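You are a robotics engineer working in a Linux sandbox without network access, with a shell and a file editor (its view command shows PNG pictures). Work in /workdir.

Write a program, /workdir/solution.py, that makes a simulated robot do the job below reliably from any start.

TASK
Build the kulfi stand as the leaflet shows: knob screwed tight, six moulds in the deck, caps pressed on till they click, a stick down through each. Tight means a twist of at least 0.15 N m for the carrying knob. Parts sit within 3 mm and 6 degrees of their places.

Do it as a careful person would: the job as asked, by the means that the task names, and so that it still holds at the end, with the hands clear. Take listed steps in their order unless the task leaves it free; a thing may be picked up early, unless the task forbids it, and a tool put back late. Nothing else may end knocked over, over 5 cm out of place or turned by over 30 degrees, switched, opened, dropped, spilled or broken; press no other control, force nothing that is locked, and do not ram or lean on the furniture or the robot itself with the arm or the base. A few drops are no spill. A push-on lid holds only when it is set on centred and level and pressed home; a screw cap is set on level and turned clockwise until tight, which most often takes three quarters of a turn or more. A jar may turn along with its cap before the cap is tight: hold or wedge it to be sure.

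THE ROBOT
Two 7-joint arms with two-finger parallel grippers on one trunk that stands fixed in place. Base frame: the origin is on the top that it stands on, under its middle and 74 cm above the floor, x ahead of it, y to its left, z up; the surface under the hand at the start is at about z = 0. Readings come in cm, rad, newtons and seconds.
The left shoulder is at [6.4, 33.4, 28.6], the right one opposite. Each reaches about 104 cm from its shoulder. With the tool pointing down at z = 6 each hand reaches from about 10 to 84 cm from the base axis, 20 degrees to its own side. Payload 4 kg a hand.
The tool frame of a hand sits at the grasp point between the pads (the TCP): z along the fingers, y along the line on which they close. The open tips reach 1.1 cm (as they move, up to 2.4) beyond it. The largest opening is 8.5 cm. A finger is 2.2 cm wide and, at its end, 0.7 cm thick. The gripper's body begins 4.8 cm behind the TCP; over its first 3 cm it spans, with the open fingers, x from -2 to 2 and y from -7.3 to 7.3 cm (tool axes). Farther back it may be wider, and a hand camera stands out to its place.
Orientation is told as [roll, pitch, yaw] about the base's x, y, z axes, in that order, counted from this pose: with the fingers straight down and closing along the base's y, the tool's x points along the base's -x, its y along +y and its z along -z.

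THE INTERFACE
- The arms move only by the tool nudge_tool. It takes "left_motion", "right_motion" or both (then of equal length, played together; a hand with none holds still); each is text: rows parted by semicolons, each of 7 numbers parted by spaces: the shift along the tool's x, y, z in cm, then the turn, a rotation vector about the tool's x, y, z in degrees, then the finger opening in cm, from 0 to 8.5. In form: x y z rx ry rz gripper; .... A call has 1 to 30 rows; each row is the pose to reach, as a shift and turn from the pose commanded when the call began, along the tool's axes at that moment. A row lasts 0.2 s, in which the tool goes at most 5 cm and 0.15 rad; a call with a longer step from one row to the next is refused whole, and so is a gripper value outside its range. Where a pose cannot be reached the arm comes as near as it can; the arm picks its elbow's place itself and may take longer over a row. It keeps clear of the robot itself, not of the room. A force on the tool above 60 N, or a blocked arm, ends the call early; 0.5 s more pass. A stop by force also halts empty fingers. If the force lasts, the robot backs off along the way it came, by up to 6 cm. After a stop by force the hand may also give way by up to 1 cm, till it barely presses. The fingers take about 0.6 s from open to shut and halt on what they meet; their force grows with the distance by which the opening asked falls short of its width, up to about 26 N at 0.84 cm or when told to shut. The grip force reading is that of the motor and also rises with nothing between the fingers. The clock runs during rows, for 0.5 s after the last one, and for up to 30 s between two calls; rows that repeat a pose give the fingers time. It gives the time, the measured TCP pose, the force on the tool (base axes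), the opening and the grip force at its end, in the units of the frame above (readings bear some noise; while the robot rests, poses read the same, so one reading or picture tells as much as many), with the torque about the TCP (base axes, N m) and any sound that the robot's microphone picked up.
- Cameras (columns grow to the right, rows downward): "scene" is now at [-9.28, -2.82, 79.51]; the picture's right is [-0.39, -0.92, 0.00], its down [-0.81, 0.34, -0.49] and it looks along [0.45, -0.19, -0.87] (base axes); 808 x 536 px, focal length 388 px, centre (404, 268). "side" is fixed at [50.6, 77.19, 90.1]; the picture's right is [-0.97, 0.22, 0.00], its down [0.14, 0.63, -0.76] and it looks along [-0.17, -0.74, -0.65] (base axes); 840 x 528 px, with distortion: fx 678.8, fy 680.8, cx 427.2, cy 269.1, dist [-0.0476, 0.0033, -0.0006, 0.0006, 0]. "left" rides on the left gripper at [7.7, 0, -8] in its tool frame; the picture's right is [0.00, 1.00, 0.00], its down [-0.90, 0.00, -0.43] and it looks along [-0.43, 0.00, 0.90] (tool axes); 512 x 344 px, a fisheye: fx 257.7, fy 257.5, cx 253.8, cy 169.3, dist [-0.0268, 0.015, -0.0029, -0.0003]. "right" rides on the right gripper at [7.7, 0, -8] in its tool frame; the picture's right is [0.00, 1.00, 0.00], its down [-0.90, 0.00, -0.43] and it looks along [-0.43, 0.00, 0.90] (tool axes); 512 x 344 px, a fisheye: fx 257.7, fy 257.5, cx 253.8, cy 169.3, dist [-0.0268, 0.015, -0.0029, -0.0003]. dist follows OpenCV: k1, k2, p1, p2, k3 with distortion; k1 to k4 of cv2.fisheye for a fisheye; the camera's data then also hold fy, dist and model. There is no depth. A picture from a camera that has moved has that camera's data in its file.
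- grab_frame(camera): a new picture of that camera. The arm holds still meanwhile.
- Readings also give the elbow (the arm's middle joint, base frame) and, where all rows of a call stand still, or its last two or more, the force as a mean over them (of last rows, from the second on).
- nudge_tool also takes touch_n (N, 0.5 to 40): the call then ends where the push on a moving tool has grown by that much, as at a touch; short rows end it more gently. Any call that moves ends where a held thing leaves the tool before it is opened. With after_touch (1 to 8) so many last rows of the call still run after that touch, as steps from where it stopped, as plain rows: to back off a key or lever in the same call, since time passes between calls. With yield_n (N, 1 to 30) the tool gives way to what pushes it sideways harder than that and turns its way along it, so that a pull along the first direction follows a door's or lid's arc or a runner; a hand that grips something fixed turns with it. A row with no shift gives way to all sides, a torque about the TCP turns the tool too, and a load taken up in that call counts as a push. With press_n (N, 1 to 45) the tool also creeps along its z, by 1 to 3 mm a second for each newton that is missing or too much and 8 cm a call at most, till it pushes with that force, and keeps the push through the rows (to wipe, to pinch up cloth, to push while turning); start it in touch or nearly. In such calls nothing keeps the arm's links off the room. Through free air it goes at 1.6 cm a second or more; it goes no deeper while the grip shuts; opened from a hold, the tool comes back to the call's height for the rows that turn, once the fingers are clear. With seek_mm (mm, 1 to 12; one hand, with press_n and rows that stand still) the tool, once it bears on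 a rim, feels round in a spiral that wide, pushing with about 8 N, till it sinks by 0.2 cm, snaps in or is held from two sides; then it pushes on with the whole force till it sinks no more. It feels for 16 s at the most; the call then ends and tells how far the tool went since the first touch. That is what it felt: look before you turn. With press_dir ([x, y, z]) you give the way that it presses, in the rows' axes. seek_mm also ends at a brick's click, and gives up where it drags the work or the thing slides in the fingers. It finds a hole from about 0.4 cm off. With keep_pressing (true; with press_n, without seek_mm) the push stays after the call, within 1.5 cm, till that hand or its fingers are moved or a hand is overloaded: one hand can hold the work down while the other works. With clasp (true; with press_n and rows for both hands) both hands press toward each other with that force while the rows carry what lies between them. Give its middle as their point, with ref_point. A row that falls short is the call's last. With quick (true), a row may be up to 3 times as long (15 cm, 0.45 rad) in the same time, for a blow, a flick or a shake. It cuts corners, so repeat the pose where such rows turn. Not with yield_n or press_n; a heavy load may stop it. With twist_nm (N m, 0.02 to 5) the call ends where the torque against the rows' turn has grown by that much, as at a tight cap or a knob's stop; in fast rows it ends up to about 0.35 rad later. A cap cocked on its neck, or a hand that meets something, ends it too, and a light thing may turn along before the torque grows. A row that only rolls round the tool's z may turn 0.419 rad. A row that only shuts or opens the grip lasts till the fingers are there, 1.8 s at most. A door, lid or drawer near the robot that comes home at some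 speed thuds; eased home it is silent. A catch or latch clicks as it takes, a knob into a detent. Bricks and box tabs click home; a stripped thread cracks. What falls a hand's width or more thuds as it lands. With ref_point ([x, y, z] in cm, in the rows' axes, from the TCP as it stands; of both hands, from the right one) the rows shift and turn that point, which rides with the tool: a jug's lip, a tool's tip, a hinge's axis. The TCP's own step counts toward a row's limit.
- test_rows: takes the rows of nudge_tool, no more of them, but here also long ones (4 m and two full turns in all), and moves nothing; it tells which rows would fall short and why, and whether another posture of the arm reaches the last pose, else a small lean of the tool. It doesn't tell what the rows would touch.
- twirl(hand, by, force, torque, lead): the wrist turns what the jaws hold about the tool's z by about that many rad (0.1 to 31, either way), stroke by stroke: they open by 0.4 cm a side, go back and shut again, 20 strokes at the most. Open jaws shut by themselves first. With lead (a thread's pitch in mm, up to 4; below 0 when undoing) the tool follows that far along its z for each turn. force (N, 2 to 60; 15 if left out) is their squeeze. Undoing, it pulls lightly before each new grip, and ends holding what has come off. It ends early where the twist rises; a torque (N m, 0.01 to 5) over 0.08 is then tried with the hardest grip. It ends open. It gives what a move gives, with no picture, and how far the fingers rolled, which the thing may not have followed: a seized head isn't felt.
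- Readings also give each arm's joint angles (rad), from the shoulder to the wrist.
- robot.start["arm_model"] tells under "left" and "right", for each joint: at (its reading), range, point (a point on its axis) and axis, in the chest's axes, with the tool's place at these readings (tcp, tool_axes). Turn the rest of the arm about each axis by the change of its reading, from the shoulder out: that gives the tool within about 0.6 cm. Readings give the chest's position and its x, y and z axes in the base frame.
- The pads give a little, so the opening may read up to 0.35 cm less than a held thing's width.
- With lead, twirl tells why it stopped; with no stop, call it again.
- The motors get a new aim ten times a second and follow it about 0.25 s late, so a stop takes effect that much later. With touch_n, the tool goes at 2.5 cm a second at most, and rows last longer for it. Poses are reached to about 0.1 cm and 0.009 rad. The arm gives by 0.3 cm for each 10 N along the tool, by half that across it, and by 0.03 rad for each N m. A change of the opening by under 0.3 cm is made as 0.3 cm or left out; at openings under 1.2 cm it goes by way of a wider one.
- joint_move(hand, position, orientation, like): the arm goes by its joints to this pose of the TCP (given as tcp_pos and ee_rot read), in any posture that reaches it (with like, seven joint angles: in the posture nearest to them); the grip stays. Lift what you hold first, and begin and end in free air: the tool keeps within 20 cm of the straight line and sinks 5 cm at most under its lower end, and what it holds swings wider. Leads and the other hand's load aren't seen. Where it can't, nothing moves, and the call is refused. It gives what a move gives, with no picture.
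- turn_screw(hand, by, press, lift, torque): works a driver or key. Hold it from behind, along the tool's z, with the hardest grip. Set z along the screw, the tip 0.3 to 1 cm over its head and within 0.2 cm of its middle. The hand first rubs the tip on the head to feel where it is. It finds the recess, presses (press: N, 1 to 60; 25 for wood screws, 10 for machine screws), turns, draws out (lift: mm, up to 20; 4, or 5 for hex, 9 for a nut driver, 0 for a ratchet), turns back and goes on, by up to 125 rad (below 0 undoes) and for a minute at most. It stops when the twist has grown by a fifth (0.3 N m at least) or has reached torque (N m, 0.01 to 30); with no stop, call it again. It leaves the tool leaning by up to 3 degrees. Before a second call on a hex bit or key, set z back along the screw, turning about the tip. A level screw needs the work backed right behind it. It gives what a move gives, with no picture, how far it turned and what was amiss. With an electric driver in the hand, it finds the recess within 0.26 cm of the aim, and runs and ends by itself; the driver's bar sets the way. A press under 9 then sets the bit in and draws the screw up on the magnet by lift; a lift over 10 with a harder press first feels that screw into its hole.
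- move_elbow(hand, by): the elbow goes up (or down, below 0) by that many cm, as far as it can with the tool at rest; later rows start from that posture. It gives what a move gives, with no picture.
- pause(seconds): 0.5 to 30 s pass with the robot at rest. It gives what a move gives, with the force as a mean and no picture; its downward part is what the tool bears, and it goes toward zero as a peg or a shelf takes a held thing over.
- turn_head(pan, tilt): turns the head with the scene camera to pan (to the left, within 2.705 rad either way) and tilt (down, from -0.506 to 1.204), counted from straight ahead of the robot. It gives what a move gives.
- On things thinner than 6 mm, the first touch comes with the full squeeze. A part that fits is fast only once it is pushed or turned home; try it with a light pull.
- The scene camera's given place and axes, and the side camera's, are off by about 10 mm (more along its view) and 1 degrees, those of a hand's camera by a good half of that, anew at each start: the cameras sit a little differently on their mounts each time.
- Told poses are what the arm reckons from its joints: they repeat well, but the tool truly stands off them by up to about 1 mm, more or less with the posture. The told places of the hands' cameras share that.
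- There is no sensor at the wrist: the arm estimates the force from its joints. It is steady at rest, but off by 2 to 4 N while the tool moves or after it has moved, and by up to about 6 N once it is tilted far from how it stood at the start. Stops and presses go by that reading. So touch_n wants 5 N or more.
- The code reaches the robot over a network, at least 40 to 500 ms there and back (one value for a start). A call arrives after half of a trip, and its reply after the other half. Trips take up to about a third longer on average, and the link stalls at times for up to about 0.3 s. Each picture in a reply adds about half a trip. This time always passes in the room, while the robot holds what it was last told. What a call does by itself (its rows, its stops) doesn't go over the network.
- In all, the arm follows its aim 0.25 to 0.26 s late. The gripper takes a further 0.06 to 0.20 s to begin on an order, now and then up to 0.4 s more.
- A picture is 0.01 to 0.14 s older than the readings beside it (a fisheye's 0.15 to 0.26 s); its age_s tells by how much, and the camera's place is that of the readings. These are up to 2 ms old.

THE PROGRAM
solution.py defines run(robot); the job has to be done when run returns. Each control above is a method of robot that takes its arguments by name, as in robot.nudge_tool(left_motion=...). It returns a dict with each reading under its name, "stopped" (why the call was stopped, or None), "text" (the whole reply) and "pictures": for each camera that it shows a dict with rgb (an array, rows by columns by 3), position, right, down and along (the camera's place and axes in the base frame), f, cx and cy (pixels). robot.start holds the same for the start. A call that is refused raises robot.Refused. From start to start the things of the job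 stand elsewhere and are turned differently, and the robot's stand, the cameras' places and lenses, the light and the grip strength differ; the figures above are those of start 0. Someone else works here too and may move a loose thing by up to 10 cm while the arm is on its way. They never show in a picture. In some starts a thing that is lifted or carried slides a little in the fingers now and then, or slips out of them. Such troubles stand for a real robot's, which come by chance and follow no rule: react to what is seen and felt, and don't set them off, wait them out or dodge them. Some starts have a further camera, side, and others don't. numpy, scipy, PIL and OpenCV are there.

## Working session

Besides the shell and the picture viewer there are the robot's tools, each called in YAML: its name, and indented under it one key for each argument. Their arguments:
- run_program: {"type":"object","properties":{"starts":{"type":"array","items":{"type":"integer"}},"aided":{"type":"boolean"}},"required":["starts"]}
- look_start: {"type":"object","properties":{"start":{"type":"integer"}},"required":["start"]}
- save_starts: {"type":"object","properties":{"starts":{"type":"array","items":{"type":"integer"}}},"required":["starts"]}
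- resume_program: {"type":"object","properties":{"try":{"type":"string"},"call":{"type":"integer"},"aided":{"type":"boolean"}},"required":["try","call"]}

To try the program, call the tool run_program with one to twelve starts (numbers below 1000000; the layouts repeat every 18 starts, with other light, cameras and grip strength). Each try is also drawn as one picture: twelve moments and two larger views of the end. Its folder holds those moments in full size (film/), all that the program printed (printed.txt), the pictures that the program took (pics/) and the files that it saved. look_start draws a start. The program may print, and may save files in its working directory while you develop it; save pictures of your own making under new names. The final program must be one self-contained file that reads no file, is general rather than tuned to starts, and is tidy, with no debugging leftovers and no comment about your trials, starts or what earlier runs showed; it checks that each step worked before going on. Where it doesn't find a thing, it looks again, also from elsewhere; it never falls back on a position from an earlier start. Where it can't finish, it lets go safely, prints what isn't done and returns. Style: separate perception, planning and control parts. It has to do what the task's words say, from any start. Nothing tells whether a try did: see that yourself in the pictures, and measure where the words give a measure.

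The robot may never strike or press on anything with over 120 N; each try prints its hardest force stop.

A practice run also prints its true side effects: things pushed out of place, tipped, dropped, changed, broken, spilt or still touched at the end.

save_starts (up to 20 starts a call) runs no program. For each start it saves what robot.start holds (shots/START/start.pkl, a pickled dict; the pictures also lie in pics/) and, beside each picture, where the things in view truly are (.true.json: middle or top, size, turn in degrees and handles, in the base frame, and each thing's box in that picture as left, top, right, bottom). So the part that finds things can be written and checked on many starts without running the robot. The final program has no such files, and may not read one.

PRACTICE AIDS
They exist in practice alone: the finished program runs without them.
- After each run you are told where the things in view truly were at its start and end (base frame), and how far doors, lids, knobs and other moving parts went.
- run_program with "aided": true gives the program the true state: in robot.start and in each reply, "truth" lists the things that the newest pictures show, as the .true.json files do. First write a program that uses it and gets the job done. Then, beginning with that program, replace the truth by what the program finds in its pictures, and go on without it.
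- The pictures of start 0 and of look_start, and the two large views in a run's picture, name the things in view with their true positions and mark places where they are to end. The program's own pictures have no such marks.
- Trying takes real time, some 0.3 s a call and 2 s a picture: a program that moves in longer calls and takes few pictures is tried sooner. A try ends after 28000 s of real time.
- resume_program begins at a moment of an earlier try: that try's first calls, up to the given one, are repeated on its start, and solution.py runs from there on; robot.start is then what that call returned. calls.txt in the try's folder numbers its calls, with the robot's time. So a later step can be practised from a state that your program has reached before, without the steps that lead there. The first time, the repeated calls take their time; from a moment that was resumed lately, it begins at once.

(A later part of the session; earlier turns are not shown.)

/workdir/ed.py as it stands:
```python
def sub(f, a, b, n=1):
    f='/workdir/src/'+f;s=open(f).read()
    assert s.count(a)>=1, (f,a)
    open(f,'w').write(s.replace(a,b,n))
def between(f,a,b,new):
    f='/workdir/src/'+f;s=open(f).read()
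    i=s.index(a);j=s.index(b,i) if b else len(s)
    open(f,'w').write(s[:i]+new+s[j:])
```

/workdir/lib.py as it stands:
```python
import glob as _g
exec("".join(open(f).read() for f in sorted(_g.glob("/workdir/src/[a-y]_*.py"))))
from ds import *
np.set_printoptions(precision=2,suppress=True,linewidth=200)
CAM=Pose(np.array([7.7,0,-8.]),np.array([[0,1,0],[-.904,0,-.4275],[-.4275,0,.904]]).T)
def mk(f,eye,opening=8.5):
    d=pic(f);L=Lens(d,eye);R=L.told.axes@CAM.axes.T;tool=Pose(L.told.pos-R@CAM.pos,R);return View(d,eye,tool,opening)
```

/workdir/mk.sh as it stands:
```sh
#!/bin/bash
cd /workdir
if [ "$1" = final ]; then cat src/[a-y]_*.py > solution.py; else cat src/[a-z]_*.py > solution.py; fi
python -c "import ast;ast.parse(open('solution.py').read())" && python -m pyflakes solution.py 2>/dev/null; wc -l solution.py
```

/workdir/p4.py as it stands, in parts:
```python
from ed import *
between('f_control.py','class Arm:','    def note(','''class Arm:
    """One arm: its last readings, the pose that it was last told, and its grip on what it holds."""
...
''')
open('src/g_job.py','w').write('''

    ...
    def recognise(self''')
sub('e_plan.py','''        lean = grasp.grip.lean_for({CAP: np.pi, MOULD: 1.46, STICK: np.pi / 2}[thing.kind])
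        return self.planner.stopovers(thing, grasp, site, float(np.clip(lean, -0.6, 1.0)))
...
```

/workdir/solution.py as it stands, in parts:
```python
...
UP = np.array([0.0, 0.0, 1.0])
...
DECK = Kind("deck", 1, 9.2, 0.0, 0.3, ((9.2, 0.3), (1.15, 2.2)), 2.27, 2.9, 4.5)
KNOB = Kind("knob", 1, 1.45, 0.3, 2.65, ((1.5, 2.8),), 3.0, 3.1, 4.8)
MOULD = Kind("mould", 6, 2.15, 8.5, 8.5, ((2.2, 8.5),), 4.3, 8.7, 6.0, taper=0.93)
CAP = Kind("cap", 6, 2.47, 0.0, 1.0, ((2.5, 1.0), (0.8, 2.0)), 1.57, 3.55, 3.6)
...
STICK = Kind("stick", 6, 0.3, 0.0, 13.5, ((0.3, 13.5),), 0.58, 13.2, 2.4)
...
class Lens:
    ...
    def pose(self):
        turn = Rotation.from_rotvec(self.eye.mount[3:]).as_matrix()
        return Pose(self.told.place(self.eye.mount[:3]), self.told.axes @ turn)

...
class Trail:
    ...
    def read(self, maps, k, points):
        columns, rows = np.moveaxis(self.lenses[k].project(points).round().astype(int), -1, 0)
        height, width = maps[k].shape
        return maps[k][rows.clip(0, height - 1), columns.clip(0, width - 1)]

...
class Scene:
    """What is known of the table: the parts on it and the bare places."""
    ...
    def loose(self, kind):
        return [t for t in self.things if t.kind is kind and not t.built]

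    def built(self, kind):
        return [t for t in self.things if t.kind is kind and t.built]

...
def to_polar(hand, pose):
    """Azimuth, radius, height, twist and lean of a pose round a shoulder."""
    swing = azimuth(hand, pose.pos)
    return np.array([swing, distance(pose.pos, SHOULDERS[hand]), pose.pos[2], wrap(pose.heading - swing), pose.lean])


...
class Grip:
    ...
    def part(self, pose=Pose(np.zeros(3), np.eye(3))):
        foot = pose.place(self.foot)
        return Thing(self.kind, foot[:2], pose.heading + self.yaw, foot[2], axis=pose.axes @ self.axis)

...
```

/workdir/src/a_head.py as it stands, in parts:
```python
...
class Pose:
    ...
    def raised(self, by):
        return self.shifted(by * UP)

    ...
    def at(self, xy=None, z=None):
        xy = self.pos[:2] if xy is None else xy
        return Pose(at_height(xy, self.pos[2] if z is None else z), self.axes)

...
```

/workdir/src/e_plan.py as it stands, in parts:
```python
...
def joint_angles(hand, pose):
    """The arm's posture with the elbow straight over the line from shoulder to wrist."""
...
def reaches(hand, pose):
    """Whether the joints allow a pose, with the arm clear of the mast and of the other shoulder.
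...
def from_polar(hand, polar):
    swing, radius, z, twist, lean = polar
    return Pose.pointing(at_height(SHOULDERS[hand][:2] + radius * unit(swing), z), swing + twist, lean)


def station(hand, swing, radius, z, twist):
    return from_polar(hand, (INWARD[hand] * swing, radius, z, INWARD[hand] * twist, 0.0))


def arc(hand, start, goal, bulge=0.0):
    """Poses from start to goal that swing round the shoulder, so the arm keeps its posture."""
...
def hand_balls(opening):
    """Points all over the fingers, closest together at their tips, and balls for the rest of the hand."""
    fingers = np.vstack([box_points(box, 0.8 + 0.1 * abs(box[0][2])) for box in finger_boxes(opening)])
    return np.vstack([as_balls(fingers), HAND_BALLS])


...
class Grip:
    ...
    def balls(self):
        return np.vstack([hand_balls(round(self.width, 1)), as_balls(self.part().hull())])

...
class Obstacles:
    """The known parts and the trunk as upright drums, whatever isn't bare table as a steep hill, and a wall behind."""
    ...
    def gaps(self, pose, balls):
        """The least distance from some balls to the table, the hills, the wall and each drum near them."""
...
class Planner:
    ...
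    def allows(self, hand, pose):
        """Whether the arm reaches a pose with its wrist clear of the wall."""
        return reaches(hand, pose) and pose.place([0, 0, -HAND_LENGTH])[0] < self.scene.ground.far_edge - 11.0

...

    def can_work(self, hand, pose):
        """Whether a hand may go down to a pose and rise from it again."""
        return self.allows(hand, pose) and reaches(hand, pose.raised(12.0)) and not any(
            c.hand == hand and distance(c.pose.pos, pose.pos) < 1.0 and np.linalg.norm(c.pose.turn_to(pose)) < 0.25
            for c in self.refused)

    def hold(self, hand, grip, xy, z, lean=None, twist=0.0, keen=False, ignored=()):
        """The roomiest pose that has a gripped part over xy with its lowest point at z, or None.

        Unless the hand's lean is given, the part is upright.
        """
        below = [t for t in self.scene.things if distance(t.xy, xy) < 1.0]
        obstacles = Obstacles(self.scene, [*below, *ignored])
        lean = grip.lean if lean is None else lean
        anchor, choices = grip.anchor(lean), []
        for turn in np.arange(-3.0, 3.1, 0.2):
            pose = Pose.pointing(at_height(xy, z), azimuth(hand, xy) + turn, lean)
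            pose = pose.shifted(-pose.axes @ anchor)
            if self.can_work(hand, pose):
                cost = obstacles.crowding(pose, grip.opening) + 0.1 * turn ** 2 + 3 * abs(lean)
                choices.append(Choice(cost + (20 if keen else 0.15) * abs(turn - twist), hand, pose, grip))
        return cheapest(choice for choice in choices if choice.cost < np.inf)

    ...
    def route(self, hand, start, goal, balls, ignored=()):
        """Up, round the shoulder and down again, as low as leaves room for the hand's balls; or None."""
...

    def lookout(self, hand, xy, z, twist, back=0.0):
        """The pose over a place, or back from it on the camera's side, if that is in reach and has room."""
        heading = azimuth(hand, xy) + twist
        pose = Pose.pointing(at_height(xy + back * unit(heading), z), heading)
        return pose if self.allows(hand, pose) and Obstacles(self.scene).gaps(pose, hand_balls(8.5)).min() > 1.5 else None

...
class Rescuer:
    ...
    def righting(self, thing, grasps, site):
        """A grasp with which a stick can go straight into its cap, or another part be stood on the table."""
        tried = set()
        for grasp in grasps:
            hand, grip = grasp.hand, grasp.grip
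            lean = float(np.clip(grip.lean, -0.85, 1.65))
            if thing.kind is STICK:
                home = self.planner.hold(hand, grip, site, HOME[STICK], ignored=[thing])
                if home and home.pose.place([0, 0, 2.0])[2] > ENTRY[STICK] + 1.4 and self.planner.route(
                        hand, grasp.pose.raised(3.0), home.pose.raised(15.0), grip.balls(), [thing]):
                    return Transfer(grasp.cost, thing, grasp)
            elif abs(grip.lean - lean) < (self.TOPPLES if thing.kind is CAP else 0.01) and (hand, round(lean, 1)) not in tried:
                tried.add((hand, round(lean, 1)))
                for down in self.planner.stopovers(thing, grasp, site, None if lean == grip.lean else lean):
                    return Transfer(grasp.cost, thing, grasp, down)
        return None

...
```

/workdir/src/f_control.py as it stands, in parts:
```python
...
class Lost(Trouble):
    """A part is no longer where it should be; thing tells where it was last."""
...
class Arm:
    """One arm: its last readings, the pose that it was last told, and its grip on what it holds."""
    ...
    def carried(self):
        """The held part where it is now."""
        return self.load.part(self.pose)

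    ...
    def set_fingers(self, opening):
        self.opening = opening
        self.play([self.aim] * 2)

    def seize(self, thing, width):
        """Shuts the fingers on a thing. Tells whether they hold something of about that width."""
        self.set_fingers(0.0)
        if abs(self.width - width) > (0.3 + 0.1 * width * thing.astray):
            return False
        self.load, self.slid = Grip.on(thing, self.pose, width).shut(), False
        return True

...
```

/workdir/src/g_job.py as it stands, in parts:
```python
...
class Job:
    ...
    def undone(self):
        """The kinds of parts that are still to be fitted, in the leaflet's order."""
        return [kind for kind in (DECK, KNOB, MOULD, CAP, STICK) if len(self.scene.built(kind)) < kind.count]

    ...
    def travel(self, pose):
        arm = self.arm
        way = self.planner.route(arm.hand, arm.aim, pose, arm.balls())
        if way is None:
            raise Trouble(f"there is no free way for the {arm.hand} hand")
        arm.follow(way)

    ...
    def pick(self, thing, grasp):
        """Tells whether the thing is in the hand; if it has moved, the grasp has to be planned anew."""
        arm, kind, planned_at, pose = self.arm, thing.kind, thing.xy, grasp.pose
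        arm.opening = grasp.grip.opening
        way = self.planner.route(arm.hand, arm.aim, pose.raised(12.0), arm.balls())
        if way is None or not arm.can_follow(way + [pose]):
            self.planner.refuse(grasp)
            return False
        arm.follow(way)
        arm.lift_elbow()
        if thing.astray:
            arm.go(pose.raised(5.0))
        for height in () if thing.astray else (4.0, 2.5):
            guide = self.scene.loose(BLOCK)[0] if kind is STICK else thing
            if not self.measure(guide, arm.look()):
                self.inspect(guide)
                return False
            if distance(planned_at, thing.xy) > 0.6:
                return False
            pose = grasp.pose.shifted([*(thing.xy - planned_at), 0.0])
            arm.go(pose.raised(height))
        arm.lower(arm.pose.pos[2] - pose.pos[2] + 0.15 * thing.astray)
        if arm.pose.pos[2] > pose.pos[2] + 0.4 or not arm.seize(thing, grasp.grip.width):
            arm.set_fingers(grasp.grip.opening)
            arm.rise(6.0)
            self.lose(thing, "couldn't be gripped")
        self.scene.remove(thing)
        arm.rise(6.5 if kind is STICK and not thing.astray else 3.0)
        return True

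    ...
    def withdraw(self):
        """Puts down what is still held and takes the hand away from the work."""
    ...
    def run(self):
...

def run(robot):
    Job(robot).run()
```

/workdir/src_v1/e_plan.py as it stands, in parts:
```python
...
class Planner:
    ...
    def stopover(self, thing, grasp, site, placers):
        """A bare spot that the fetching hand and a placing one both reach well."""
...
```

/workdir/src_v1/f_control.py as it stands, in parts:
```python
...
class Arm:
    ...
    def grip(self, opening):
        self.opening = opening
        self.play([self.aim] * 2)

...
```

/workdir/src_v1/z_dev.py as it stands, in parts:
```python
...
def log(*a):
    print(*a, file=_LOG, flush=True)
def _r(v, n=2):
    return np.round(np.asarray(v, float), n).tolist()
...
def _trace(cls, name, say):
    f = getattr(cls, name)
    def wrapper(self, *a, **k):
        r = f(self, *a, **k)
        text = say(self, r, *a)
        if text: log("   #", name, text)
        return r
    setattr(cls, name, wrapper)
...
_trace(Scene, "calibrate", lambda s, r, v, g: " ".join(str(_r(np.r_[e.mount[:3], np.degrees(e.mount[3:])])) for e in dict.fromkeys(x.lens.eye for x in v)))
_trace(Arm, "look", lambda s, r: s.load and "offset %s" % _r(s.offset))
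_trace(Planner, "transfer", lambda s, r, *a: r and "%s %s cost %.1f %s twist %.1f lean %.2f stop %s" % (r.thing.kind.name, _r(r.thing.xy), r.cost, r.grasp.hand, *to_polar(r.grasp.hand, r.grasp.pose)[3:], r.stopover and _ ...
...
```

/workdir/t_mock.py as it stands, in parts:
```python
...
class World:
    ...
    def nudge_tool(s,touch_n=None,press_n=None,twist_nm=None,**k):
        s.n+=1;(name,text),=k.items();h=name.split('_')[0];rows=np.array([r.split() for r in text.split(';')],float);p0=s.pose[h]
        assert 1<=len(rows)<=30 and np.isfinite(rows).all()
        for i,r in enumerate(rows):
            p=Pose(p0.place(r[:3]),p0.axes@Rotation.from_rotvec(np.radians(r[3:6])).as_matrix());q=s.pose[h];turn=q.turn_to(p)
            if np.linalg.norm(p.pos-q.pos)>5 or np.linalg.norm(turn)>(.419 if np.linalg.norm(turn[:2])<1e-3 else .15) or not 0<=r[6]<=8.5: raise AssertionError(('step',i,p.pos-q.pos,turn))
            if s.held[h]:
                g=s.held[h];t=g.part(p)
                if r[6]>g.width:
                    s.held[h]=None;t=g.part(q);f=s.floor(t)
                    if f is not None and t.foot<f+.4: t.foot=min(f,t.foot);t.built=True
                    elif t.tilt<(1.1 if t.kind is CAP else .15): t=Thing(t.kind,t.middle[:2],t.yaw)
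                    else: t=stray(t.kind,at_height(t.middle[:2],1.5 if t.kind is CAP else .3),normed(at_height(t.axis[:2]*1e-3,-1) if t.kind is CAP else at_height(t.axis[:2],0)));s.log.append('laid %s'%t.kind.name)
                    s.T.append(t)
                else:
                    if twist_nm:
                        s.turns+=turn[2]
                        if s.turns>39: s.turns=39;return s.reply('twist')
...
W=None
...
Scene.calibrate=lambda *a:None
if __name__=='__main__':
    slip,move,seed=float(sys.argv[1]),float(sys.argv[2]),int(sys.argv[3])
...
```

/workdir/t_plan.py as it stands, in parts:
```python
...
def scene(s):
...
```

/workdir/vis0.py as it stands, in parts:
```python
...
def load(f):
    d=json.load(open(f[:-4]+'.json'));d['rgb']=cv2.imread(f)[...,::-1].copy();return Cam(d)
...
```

```bash
cd /workdir && python - <<'EOF'
from ed import *
sub('f_control.py','''    def seize(self, thing, width):
        """Shuts the fingers on a thing. Tells whether they hold something of about that width."""
        self.set_fingers(0.0)
        if abs(self.width - width) > (0.3 + 0.1 * width * thing.astray):
''','''    def seize(self, thing, width, slack=0.3):
        """Shuts the fingers on a thing. Tells whether they hold something of about that width."""
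        self.set_fingers(0.0)
        if abs(self.width - width) > slack:
''')
sub('g_job.py','''        if arm.pose.pos[2] > pose.pos[2] + 0.4 or not arm.seize(thing, grasp.grip.width):
''','''        part, slack = (grasp.grip.part(pose), 0.3 + 0.1 * grasp.grip.width) if thing.astray else (thing, 0.3)
        if arm.pose.pos[2] > pose.pos[2] + 0.4 or not arm.seize(part, grasp.grip.width, slack):
''')
between('z_dev.py','_trace(Arm, "look"','def run(robot)','''_trace(Arm, "look", lambda s, r: s.load and "foot %s%s" % (_r(s.load.foot), " SLID" if s.slid else ""))
def _th(t):
    return t and "%s mid %s axis %s%s%s" % (t.kind.name, _r(t.middle), _r(t.axis), " astray" * t.astray, " built" * t.built)
def _plan(s, r, *a):
    return "NONE" if not r else "%s cost %.1f %s at %s twist %.1f lean %.2f griplean %.2f foot %s stop %s" % (_th(r.thing), r.cost, r.grasp.hand, _r(r.grasp.pose.pos), *to_polar(r.grasp.hand, r.grasp.pose)[3:], r.grasp.grip.lean, _r(r.grasp.grip.foot), r.stopover and (_r(r.stopover.pose.pos), _r(r.stopover.pose.lean)))
_trace(Planner, "transfer", _plan)
_trace(Rescuer, "plan", _plan)
_trace(Scene, "recognise", lambda s, r, *a: str(_th(r)))
_trace(Scene, "track", lambda s, r, *a: str(_th(r)))
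_trace(Trail, "follow", lambda s, r, *a: "None" if r is None else "score %.2f %s %s" % (r[0], _r(r[1]), _r(r[2])))
#FORCE
''')
open('src/z_force.txt','w').write('''
import collections as _c
_GONE, _PICKS, _DOOM = _c.Counter(), _c.Counter(), []
_RNG = np.random.default_rng()
_play, _pick, _work = Arm.play, Job.pick, Job.work
def _pick2(self, thing, grasp):
    ok = _pick(self, thing, grasp)
    if ok and not thing.astray:
        _PICKS[thing.kind.name] += 1
        if _PICKS[thing.kind.name] in _WHEN.get(thing.kind.name, ()):
            _DOOM.append(int(_RNG.integers(0, 8)))
    return ok
def _play2(self, poses, **o):
    if _DOOM and self.load:
        n = _DOOM.pop()
        if n:
            _play(self, poses[:n], **o)
        thing, self.opening, self.load = self.carried(), self.load.width + 0.7, None
        _play(self, poses[n:n + 3] or [self.aim] * 3)
        self.set_fingers(0.0)
        log("   # DROP", _th(thing))
        raise Lost(thing, "DROP")
    return _play(self, poses, **o)
Scene.loose = lambda s, k: [t for t in s.things if t.kind is k and not t.built and not hasattr(t, "given_up")]
Scene.missing = lambda s: [k for k in (*s.SOUGHT, STICK) if len(s.loose(k) + s.built(k)) < k.count - _GONE[k]]
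def _undone2(self):
    n = lambda k: len(self.scene.built(k))
    need = {DECK: 1, KNOB: 1, MOULD: 6 - _GONE[MOULD]}
    need[CAP] = min(need[MOULD], 6 - _GONE[CAP]); need[STICK] = min(need[CAP], 6 - _GONE[STICK])
    return [k for k in need if n(k) < need[k]]
def _work2(self):
    while True:
        try:
            return _work(self)
        except Hopeless as e:
            k = self.undone()[0]
            print("GIVE UP", k.name, e)
            if k.count == 1 or sum(_GONE.values()) > 5: raise
            if self.arm.load:
                self.withdraw()
            _GONE[k] += 1; self.lost = None
            for t in self.scene.loose(k):
                if t.astray: t.given_up = True
Job.pick, Arm.play, Job.undone, Job.work = _pick2, _play2, _undone2, _work2
''')
open('mk.sh','w').write('''#!/bin/bash
# mk.sh [final | force "{'mould': (2,4)}"]
cd /workdir
if [ "$1" = final ]; then cat src/[a-y]_*.py > solution.py; else cat src/[a-z]_*.py > solution.py; fi
if [ "$1" = force ]; then echo "_WHEN = $2" >> solution.py; cat src/z_force.txt >> solution.py; fi
python -c "import ast;ast.parse(open('solution.py').read())" && python -m pyflakes solution.py 2>/dev/null; wc -l solution.py
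''')
EOF
(timeout 560 python t_mock.py 0.15 0.02 1 0 1 2 3 4 5 12 13 14 > v/o1 & timeout 560 python t_mock.py 0.15 0.02 1 6 7 8 9 10 11 15 16 17 > v/o2; wait; cat v/o1 v/o2 | sed 's/|![a-z]* slip\.//g; s/drop //g; s/  */ /g; s/tilt /t/g' | cut -c1-700)
```

```text
0 built 20 calls 454 9s moved mould|mould [39.5 -8.8 1.7] t1.5|laid mould|moved cap|cap [ 18.3 -18.1 0.5] t0.0|moved cap|!cap couldn't be gripped.|stick [ 45.6 -35.3 0.3] t1.6|The kulfi stand is built.
1 built 20 calls 426 9s mould [13.5 -5.5 1.7] t1.5|mould [10.5 -5.9 1.7] t1.5|moved cap|cap [ 54.7 -60.3 0.5] t0.0|!cap couldn't be gripped.|moved cap|The kulfi stand is built.
2 built 20 calls 520 13s knob [ 35. -10.9 1.4] t0.0|knob [ 35. -12.1 1.4] t0.0|mould [38.6 19.7 1.7] t1.5|mould [41.1 27.3 4.2] t0.0|moved mould|mould [30.5 40.4 1.7] t1.5|cap [38.7 18.2 0.5] t0.0|cap [36.5 18.9 1.5] t3.1|laid cap|The kulfi stand is built.
3 built 19 calls 466 10s deck [45.4 12.5 0.2] t0.0|moved cap|moved cap|knob [50.4 -4.3 1.4] t0.0|mould [30.1 22.5 1.7] t1.5|!mould couldn't be gripped.|moved cap|moved cap|stick [ 41.9 -30.2 0.3] t1.6|stick [33.6 -8.3 0.3] t1.6|laid stick|!stick didn't go in.|Stopped: no hand can get at a stick. Not fitted: 1 x stick.
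4 built 7 calls 255 4s mould [ 31.6 -24.5 4.2] t0.0|mould [ 14.6 -13.4 1.7] t1.5|mould [ 16.2 -10.2 1.7] t1.5|Setback: there is no free way for the right hand.|Setback: there is no free way for the right hand.|Setback: there is no free way for the right hand.|Setback: there is no free way for the right hand.|Setback: there is no free way for the right hand.|Setback: there is no free way for the right hand.|Setback: there is no free way for the right hand.|Stopped: the same step fails again and again. Not fitted: 1 x mould, 6 x cap, 6 x stick.
5 built 15 calls 515 9s moved mould|moved mould|!mould isn't where it was.|moved cap|moved cap|moved block|stick [ 48.4 -55.2 0.3] t1.6|!stick couldn't be gripped.|laid stick|!stick didn't go in.|stick [ 24.8 -64.4 0.3] t1.6|stick [ 28.4 -54.4 0.3] t1.6|laid stick|stick [ 21.6 -53.8 0.3] t1.6|laid stick|!stick didn't go in.|laid stick|!stick didn't go in.|laid stick|!stick didn't go in.|laid stick|!stick didn't go in.|Stopped: the same step fails again and again. Not fitted: 5 x stick.
12 built 20 calls 405 5s mould [ 27.8 -22. 1.7] t1.5|moved cap|cap [ 28.8 -58.8 0.5] t0.0|moved cap|The kulfi stand is built.
13 built 20 calls 508 74s knob [ 16.3 -51.8 1.4] t0.0|knob [ 17.1 -70. 1.4] t0.0|mould [ 30.7 -19.6 1.7] t1.5|moved cap|cap [ 29.7 -60.4 1.5] t3.1|laid cap|laid cap|laid cap|cap [ 22.7 -55. 0.5] t0.0|cap [ 22.9 -50.6 0.5] t0.0|The kulfi stand is built.
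14 built 15 calls 461 18s moved mould|moved cap|mould [36.4 -6.7 1.7] t1.5|mould [27. 5.4 1.7] t1.5|mould [25.6 11. 1.7] t1.5|moved cap|cap [ 30.8 -54.5 0.5] t0.0|stick [ 47.4 -33.5 0.3] t1.6|stick [ 46.1 -37.9 0.3] t1.6|Setback: there is no free way for the right hand.|Setback: there is no free way for the right hand.|Setback: there is no free way for the right hand.|Setback: there is no free way for the right hand.|moved block|Setback: there is no free way for the right hand.|moved block|Setback: there is no free way for the right hand.|Setback: there is no free way for the right hand.|Setback: there is no free way for the right hand.|Stopped: the same step fails again and again. Not fitte
6 built 20 calls 462 15s knob [44.1 5.8 1.4] t0.0|stick [ 39.8 -26.8 7.4] t0.0|moved block|moved block|stick [ 44.8 -37.1 0.3] t1.6|laid stick|stick [27.3 1.1 0.3] t1.6|The kulfi stand is built.
7 built 20 calls 397 6s deck [45.7 -0.7 0.2] t0.0|moved mould|cap [ 29.5 -51.4 0.5] t0.0|stick [ 35.2 -56.8 0.3] t1.6|moved block|The kulfi stand is built.
8 built 20 calls 365 6s moved cap|moved cap|The kulfi stand is built.
9 built 20 calls 382 13s moved mould|moved cap|moved cap|moved block|moved block|The kulfi stand is built.
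10 built 20 calls 436 7s mould [ 45.8 -43.2 4.2] t0.0|moved cap|mould [ 14.4 -23.3 1.7] t1.5|moved cap|cap [ 47.4 -64.4 0.5] t0.0|stick [ 34.4 -71.6 0.3] t1.6|The kulfi stand is built.
11 built 20 calls 649 37s deck [47.1 8.8 0.2] t0.0|mould [33.5 -3.2 1.7] t1.5|moved cap|cap [ 32.4 -46.5 0.5] t0.0|moved cap|stick [ 44.7 -50.8 0.3] t1.6|laid stick|laid stick|!stick didn't go in.|stick [21.3 -6.2 0.3] t1.6|laid stick|!stick didn't go in.|laid stick|!stick didn't go in.|stick [13.4 -2.8 0.3] t1.6|laid stick|!stick didn't go in.|stick [19.2 -7.7 0.3] t1.6|The kulfi stand is built.
15 built 20 calls 447 10s mould [24.9 -2.5 1.7] t1.5|cap [ 40.7 -31. 0.5] t0.0|moved cap|cap [ 22. -11.5 0.5] t0.0|moved block|stick [ 49.1 -41.8 7.4] t0.0|The kulfi stand is built.
16 built 5 calls 218 4s moved cap|moved cap|mould [26.9 -4.7 1.7] t1.5|Setback: there is no free way for the right hand.|Setback: there is no free way for the right hand.|Setback: there is no free way for the right hand.|moved cap|Setback: there is no free way for the right hand.|Setback: there is no free way for the right hand.|Setback: there is no free way for the right hand.|moved cap|Setback: there is no free way for the right hand.|Setback: there is no free way for the right hand.|moved cap|Stopped: the same step fails again and again. Not fitted: 3 x mould, 6 x cap, 6 x stick.
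17 built 4 calls 164 2s moved mould|moved cap|mould [30. 6.3 1.7] t1.5|laid mould|Setback: there is no free way for the left hand.|Setback: there is no free way for the left hand.|Setback: there is no free way for the left hand.|Setback: there is no free way for the left hand.|Setback: there is no free way for the left hand.|Setback: there is no free way for the left hand.|Setback: there is no free way for the left hand.|Setback: there is no free way for the left hand.|Stopped: the same step fails again and again. Not fitted: 4 x mould, 6 x cap, 6 x stick.<string>:1399: UserWarning: Gimbal lock detected. Setting third angle to zero since it is not possible to uniquely determine all angles.
```

```bash
cd /workdir && python - <<'EOF'
s=open('t_mock.py').read()
s=s.replace("                g=s.held[h];t=g.part(p)\n","""                g=s.held[h];t=g.part(p)
                if t.kind is STICK and t.axis[2]<-.5: g=s.held[h]=replace(g,foot=g.foot+13.5*g.axis,axis=-g.axis);t=g.part(p)
""")
s=s.replace("if __name__=='__main__':","""_route=Planner.route
def route2(s,hand,a,b,balls,ig=()):
    r=_route(s,hand,a,b,balls,ig)
    if r is None and not ig and len(W.warn)<3:
        W.warn.append('\\n NOWAY %s %s %s %s q %s q %s'%('>'.join(f.name for f in traceback.extract_stack()[4:-1]),hand,to_polar(hand,a).round(2),to_polar(hand,b).round(2),joint_angles(hand,a).round(1),joint_angles(hand,b).round(1)))
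    return r
Planner.route=route2
import warnings;warnings.simplefilter('ignore')
if __name__=='__main__':""")
open('t_mock.py','w').write(s)
EOF
(timeout 560 python t_mock.py 0.15 0.02 1 3 4 5  14 > v/o1 & timeout 560 python t_mock.py 0.15 0.02 1 11 16 17 > v/o2; wait; cat v/o1 v/o2 | sed 's/|![a-z]* slip\.//g; s/drop //g; s/  */ /g; s/tilt /t/g; s/|Setback: there is no free way for the [a-z]* hand./|NW/g; s/moved [a-z]*|//g' | cut -c1-400)
```

```text
3 built 19 calls 445 9s deck [45.4 12.5 0.2] t0.0|knob [50.4 -4.3 1.4] t0.0|mould [30.1 22.5 1.7] t1.5|!mould couldn't be gripped.|stick [ 41.9 -30.2 0.3] t1.6|stick [33.6 -8.3 0.3] t1.6|Stopped: no hand can get at a stick. Not fitted: 1 x stick.
4 built 7 calls 255 4s mould [ 31.6 -24.5 4.2] t0.0|mould [ 14.6 -13.4 1.7] t1.5|mould [ 16.2 -10.2 1.7] t1.5|NW|NW|NW|NW|NW|NW|NW|Stopped: the same step fails again and again. Not fitted: 1 x mould, 6 x cap, 6 x stick. 
 NOWAY seek>look_from>travel right [ 1.31 30.15 20. 0.87 -0. ] [ 1.36 20.47 20. 1.97 0. ] q [1.3 0.1 0. 2.1 0. 0.9 0.9] q [ 1.4 -0.1 0. 2.3 -0. 0.9 2. ] 
 NOWAY seek>look_from>travel right [ 1.31 30.15 20. 0.87 -0. ] [ 1.36 20.47 20. 1.97 0. ] q [1.3 0.1 0. 2.1 0. 0.9 0.9] q [ 1.4 -0.1 0. 2.3 -0. 0.9 2. ] 
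 NOWAY seek>look_from>travel right [ 1.31 30.15 20. 0.87 -0. ] [ 1.36 20.47 20. 1.97 0. ] q [1.3 0.1 0. 2.1 0. 0.9 0.9] q [ 1.4 -0.1 0. 2.3 -0. 0.9 2. ]
5 built 20 calls 419 6s !mould isn't where it was.|stick [ 48.4 -55.2 0.3] t1.6|!stick couldn't be gripped.|stick [ 35. -67.8 0.3] t1.6|The kulfi stand is built.
14 built 15 calls 461 18s mould [36.4 -6.7 1.7] t1.5|mould [27. 5.4 1.7] t1.5|mould [25.6 11. 1.7] t1.5|cap [ 30.8 -54.5 0.5] t0.0|stick [ 47.4 -33.5 0.3] t1.6|stick [ 46.1 -37.9 0.3] t1.6|NW|NW|NW|NW|NW|NW|NW|NW|Stopped: the same step fails again and again. Not fitted: 5 x stick.|laid stick 
 NOWAY insert>sight>travel right [ 0.34 40.85 19. -0.31 -0. ] [ 0.39 40.96 29.6 -1.65 1.57] q [ 0.3 0.4 0. 1.8 -0. 1. -0.3] q [ 1. 0.9 0. 1.5 1. 2. -2.6] 
 NOWAY insert>sight>travel right [ 0.34 40.85 19. -0.31 -0. ] [ 0.39 40.96 29.6 -1.65 1.57] q [ 0.3 0.4 0. 1.8 -0. 1. -0.3] q [ 1. 0.9 0. 1.5 1. 2. -2.6] 
 NOWAY insert>sight>travel right [ 0.34 40.85 19. -0.31 -0. ] [ 0.39 40.96 29.6 -1.65 1.57] q [ 0.3 0.4 0. 1.8 -0. 1. -0.3] q [ 1. 0.9 0. 1.5 1. 2. -2.6]
11 built 20 calls 504 12s deck [47.1 8.8 0.2] t0.0|mould [33.5 -3.2 1.7] t1.5|cap [ 32.4 -46.5 0.5] t0.0|stick [ 44.7 -50.8 0.3] t1.6|laid stick|stick [ 38.6 -44.5 0.3] t1.6|The kulfi stand is built.
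16 built 5 calls 218 4s mould [26.9 -4.7 1.7] t1.5|NW|NW|NW|NW|NW|NW|NW|NW|Stopped: the same step fails again and again. Not fitted: 3 x mould, 6 x cap, 6 x stick. 
 NOWAY seek>look_from>travel right [ 1.31 37.14 20. 0.93 0. ] [ 1.34 27.38 20. 2.05 0. ] q [ 1.3 0.3 0. 1.9 -0. 1. 0.9] q [ 1.3 0.1 0. 2.2 -0. 0.9 2.1] 
 NOWAY seek>look_from>travel right [ 1.31 37.14 20. 0.93 0. ] [ 1.34 27.38 20. 2.05 0. ] q [ 1.3 0.3 0. 1.9 -0. 1. 0.9] q [ 1.3 0.1 0. 2.2 -0. 0.9 2.1] 
 NOWAY seek>look_from>travel right [ 1.31 37.14 20. 0.93 0. ] [ 1.34 27.38 20. 2.05 0. ] q [ 1.3 0.3 0. 1.9 -0. 1. 0.9] q [ 1.3 0.1 0. 2.2 -0. 0.9 2.1]
17 built 4 calls 164 2s mould [30. 6.3 1.7] t1.5|laid mould|NW|NW|NW|NW|NW|NW|NW|NW|Stopped: the same step fails again and again. Not fitted: 4 x mould, 6 x cap, 6 x stick. 
 NOWAY seek>look_from>travel left [-1.33 26.63 20. -2.05 -0. ] [-1.31 36.38 20. -0.92 0. ] q [1.3 0.1 0. 2.2 0. 0.9 2. ] q [ 1.3 0.3 0. 1.9 -0. 0.9 0.9] 
 NOWAY seek>look_from>travel left [-1.33 26.63 20. -2.05 -0. ] [-1.31 36.38 20. -0.92 0. ] q [1.3 0.1 0. 2.2 0. 0.9 2. ] q [ 1.3 0.3 0. 1.9 -0. 0.9 0.9] 
 NOWAY seek>look_from>travel left [-1.33 26.63 20. -2.05 -0. ] [-1.31 36.38 20. -0.92 0. ] q [1.3 0.1 0. 2.2 0. 0.9 2. ] q [ 1.3 0.3 0. 1.9 -0. 0.9 0.9]
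```

```bash
cd /workdir && cat > t_x.py <<'EOF'
from t_plan import *
for L,h,a,b in ((16,'right',[1.31,37.14,20,.93,0],[1.34,27.38,20,2.05,0]),(14,'right',[.34,40.85,19,-.31,0],[.39,40.96,29.6,-1.65,1.57])):
    sc=scene(L);P=Planner(sc);O=Obstacles(sc)
    for z in (20,30):
      for p in arc(h,from_polar(h,a).at(z=z),from_polar(h,b).at(z=max(z,b[2])))[::2]:
        print(p.pos.round(),joint_angles(h,p).round(2),reaches(h,p),P.allows(h,p),O.gaps(p,hand_balls(8.5)).min().round(1))
      print()
EOF
python t_x.py
```

```text
[15.  2. 20.] [1.31 0.25 0.   1.94 0.   0.95 1.05] True True 4.3
[14. -0. 20.] [1.32 0.21 0.   2.   0.   0.93 1.3 ] True True 1.0
[14. -2. 20.] [1.33 0.16 0.   2.06 0.   0.92 1.55] True True -0.6
[13. -4. 20.] [1.33 0.12 0.   2.12 0.   0.9  1.8 ] True True -0.6
[12. -6. 20.] [ 1.34  0.07  0.    2.18 -0.    0.9   2.05] True True 1.7

[15.  2. 30.] [1.31 0.14 0.   1.73 0.   1.27 1.05] True True 4.3
[14. -0. 30.] [1.32 0.09 0.   1.79 0.   1.26 1.3 ] True True 1.0
[14. -2. 30.] [1.33 0.04 0.   1.84 0.   1.26 1.55] True True -0.6
[13. -4. 30.] [ 1.33 -0.01  0.    1.89 -0.    1.26  1.8 ] True True -0.6
[12. -6. 30.] [ 1.34 -0.06  0.    1.94 -0.    1.26  2.05] True True 1.7

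[ 44. -19.  21.] [ 0.37  0.29  0.    1.87  0.05  0.89 -0.46] True True 10.7
[ 44. -19.  22.] [ 0.49  0.2   0.    2.    0.28  0.74 -0.89] True True 11.7
[ 44. -19.  23.] [ 0.67  0.17  0.    2.08  0.65  0.74 -1.5 ] True True 12.7
[ 44. -19.  24.] [ 0.85  0.23  0.    2.09  0.91  0.91 -2.  ] True True 13.9
[ 44. -18.  25.] [ 0.99  0.35  0.    2.04  1.    1.15 -2.31] True True 15.2
[ 44. -18.  27.] [ 1.05  0.51  0.    1.93  1.    1.4  -2.48] True True 16.1
[ 44. -18.  28.] [ 1.06  0.68  0.    1.78  0.99  1.64 -2.56] True True 16.1
[ 44. -18.  29.] [ 1.03  0.84  0.    1.62  0.99  1.87 -2.59] True True 13.8

[ 44. -19.  30.] [ 0.37  0.19  0.    1.67  0.04  1.19 -0.44] True True 16.1
[ 44. -19.  30.] [ 0.49  0.1   0.    1.83  0.22  1.   -0.8 ] True True 18.4
[ 44. -19.  30.] [ 0.67  0.07  0.    1.93  0.53  0.94 -1.31] True True 18.4
[ 44. -19.  30.] [ 0.85  0.13  0.    1.98  0.8   1.05 -1.82] True True 17.9
[ 44. -18.  30.] [ 0.99  0.27  0.    1.97  0.95  1.24 -2.17] True True 17.6
[ 44. -18.  30.] [ 1.05  0.45  0.    1.89  0.99  1.45 -2.39] True True 17.4
[ 44. -18.  30.] [ 1.06  0.64  0.    1.77  0.99  1.67 -2.51] True True 17.0
[ 44. -18.  30.] [ 1.03  0.83  0.    1.62  0.99  1.88 -2.57] True True 14.2
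```

```bash
cd /workdir && python - <<'EOF'
from ed import *
sub('e_plan.py','''    def can_work(self, hand, pose):
        """Whether a hand may go down to a pose and rise from it again."""
        return self.allows(hand, pose) and reaches(hand, pose.raised(12.0)) and not any(''','''    def can_work(self, hand, pose, lift=12.0):
        """Whether a hand may go down to a pose and rise from it again."""
        return self.allows(hand, pose) and reaches(hand, pose.raised(lift)) and not any(''')
sub('e_plan.py','''            if self.can_work(hand, pose):
                cost = obstacles''','''            if self.can_work(hand, pose, 17.0 if grip.kind is STICK else 12.0):
                cost = obstacles''')
sub('e_plan.py','home.pose.raised(15.0)','home.pose.raised(16.5)')
sub('e_plan.py','''    def lookout(self, hand, xy, z, twist, back=0.0):''','''    def way(self, hand, start, goal, balls):
        """The route to a goal or, if there is none, two routes that meet out in the open; or None."""
        if direct := self.route(hand, start, goal, balls):
            return direct
        for hub in (station(hand, swing, 40, 32, 0.0) for swing in (0.4, -0.5)):
            legs = self.route(hand, start, hub, balls), self.route(hand, hub, goal, balls)
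            if all(legs):
                return legs[0] + legs[1]
        return None

    def lookout(self, hand, xy, z, twist, back=0.0):''')
sub('g_job.py','way = self.planner.route(arm.hand, arm.aim, pose, arm.balls())','way = self.planner.way(arm.hand, arm.aim, pose, arm.balls())')
sub('g_job.py','way = self.planner.route(arm.hand, arm.aim, pose.raised(12.0), arm.balls())','way = self.planner.way(arm.hand, arm.aim, pose.raised(12.0), arm.balls())')
s=open('t_mock.py').read()
s=s.replace("_route=Planner.route","_route=Planner.way").replace("r=_route(s,hand,a,b,balls,ig)","r=_route(s,hand,a,b,balls)").replace("Planner.route=route2","Planner.way=route2")
open('t_mock.py','w').write(s)
open('mock.sh','w').write('''#!/bin/bash
(timeout 570 python t_mock.py $1 $2 $3 0 1 2 3 4 5 12 13 14 > v/o1 & timeout 570 python t_mock.py $1 $2 $3 6 7 8 9 10 11 15 16 17 > v/o2; wait)
cat v/o1 v/o2 | grep -c "built 20.*is built"
cat v/o1 v/o2 | grep -v "built 20.*is built.$" | sed 's/|![a-z]* slip\\.//g; s/drop //g; s/  */ /g; s/tilt /t/g; s/|Setback: there is no free way for the [a-z]* hand./|NW/g; s/moved [a-z]*|//g' | cut -c1-${4:-400}
''')
EOF
chmod +x mock.sh; ./mock.sh 0.15 0.02 1; ./mock.sh 0.15 0.02 2
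```

```text
15
1 built 7 calls 228 4s mould [13.5 -5.5 1.7] t1.5|mould [10.5 -5.9 1.7] t1.5|mould [ 2.9 -13.2 1.7] t1.5|Stopped: no hand can get at a mould. Not fitted: 1 x mould, 6 x cap, 6 x stick.
3 built 19 calls 445 10s deck [45.4 12.5 0.2] t0.0|knob [50.4 -4.3 1.4] t0.0|mould [30.1 22.5 1.7] t1.5|!mould couldn't be gripped.|stick [ 41.9 -30.2 0.3] t1.6|stick [33.6 -8.3 0.3] t1.6|Stopped: no hand can get at a stick. Not fitted: 1 x stick.
14 built 19 calls 526 14s mould [36.4 -6.7 1.7] t1.5|mould [27. 5.4 1.7] t1.5|mould [25.6 11. 1.7] t1.5|cap [ 30.8 -54.5 0.5] t0.0|stick [ 47.4 -33.5 0.3] t1.6|stick [ 46.1 -37.9 0.3] t1.6|laid stick|stick [26.4 -9. 0.3] t1.6|stick [ 37. -54.6 0.3] t1.6|Stopped: no hand can get at a stick. Not fitted: 1 x stick.
11
0 built 0 calls 80 1s deck [31. -3. 0.2] t0.0|Stopped: no hand can get at a deck. Not fitted: 1 x deck, 1 x knob, 6 x mould, 6 x cap, 6 x stick.
1 built 7 calls 207 3s knob [ 30.9 -51.5 1.4] t0.0|mould [ 8.8 -5. 1.7] t1.5|Stopped: no hand can get at a mould. Not fitted: 1 x mould, 6 x cap, 6 x stick.
2 built 13 calls 306 19s knob [ 29.2 -11.9 1.4] t0.0|!knob couldn't be gripped.|cap [ 22.9 -31.2 1.5] t3.1|Stopped: no hand can get at a cap. Not fitted: 1 x cap, 6 x stick.
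12 built 20 calls 459 8s deck [ 41.5 -18.3 0.2] t0.0|mould [ 35.6 -21.8 1.7] t1.5|!mould isn't where it was.|mould [ 31.3 -24.7 1.7] t1.5|!mould couldn't be gripped.|stick [ 34.4 -62.4 0.3] t1.6|!stick couldn't be gripped.|The kulfi stand is built. HIT4 [ 41. -18. 3.] -0.3 deck fetch>pick>seize>set_fingers HIT4 [ 41. -18. 4.] -0.3 deck fetch>pick>rise HIT4 [ 41. -18. 9.] -0.3 deck insert>sight>loo
14 built 19 calls 492 13s cap [ 30.4 -43.5 0.5] t0.0|cap [ 26. -32. 0.5] t0.0|cap [ 28.8 -26.8 0.5] t0.0|stick [ 30.6 -35.7 0.3] t1.6|stick [ 30.7 -27.8 0.3] t1.6|stick [ 43.3 -40.5 0.3] t1.6|stick [ 47.1 -36.2 0.3] t1.6|laid stick|Stopped: no hand can get at a stick. Not fitted: 1 x stick.
7 built 7 calls 176 2s mould [ 45.4 -19.2 1.7] t1.5|Stopped: no hand can get at a mould. Not fitted: 1 x mould, 6 x cap, 6 x stick.
8 built 0 calls 80 1s deck [ 35.4 -10.5 0.2] t0.0|Stopped: no hand can get at a deck. Not fitted: 1 x deck, 1 x knob, 6 x mould, 6 x cap, 6 x stick.
15 built 19 calls 431 11s cap [32.3 -7.4 1.5] t3.1|laid cap|stick [ 48.6 -33.1 0.3] t1.6|stick [ 52.2 -46. 0.3] t1.6|Stopped: no hand can get at a stick. Not fitted: 1 x stick.
```

```bash
cd /workdir && ./mk.sh force "{'mould': (2,5), 'cap': (2,4,6), 'stick': (1,3,5), 'deck': (int(np.random.default_rng().integers(1,5)),), 'knob': (int(np.random.default_rng().integers(1,4)),)}"
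```

```text
2090 solution.py
```

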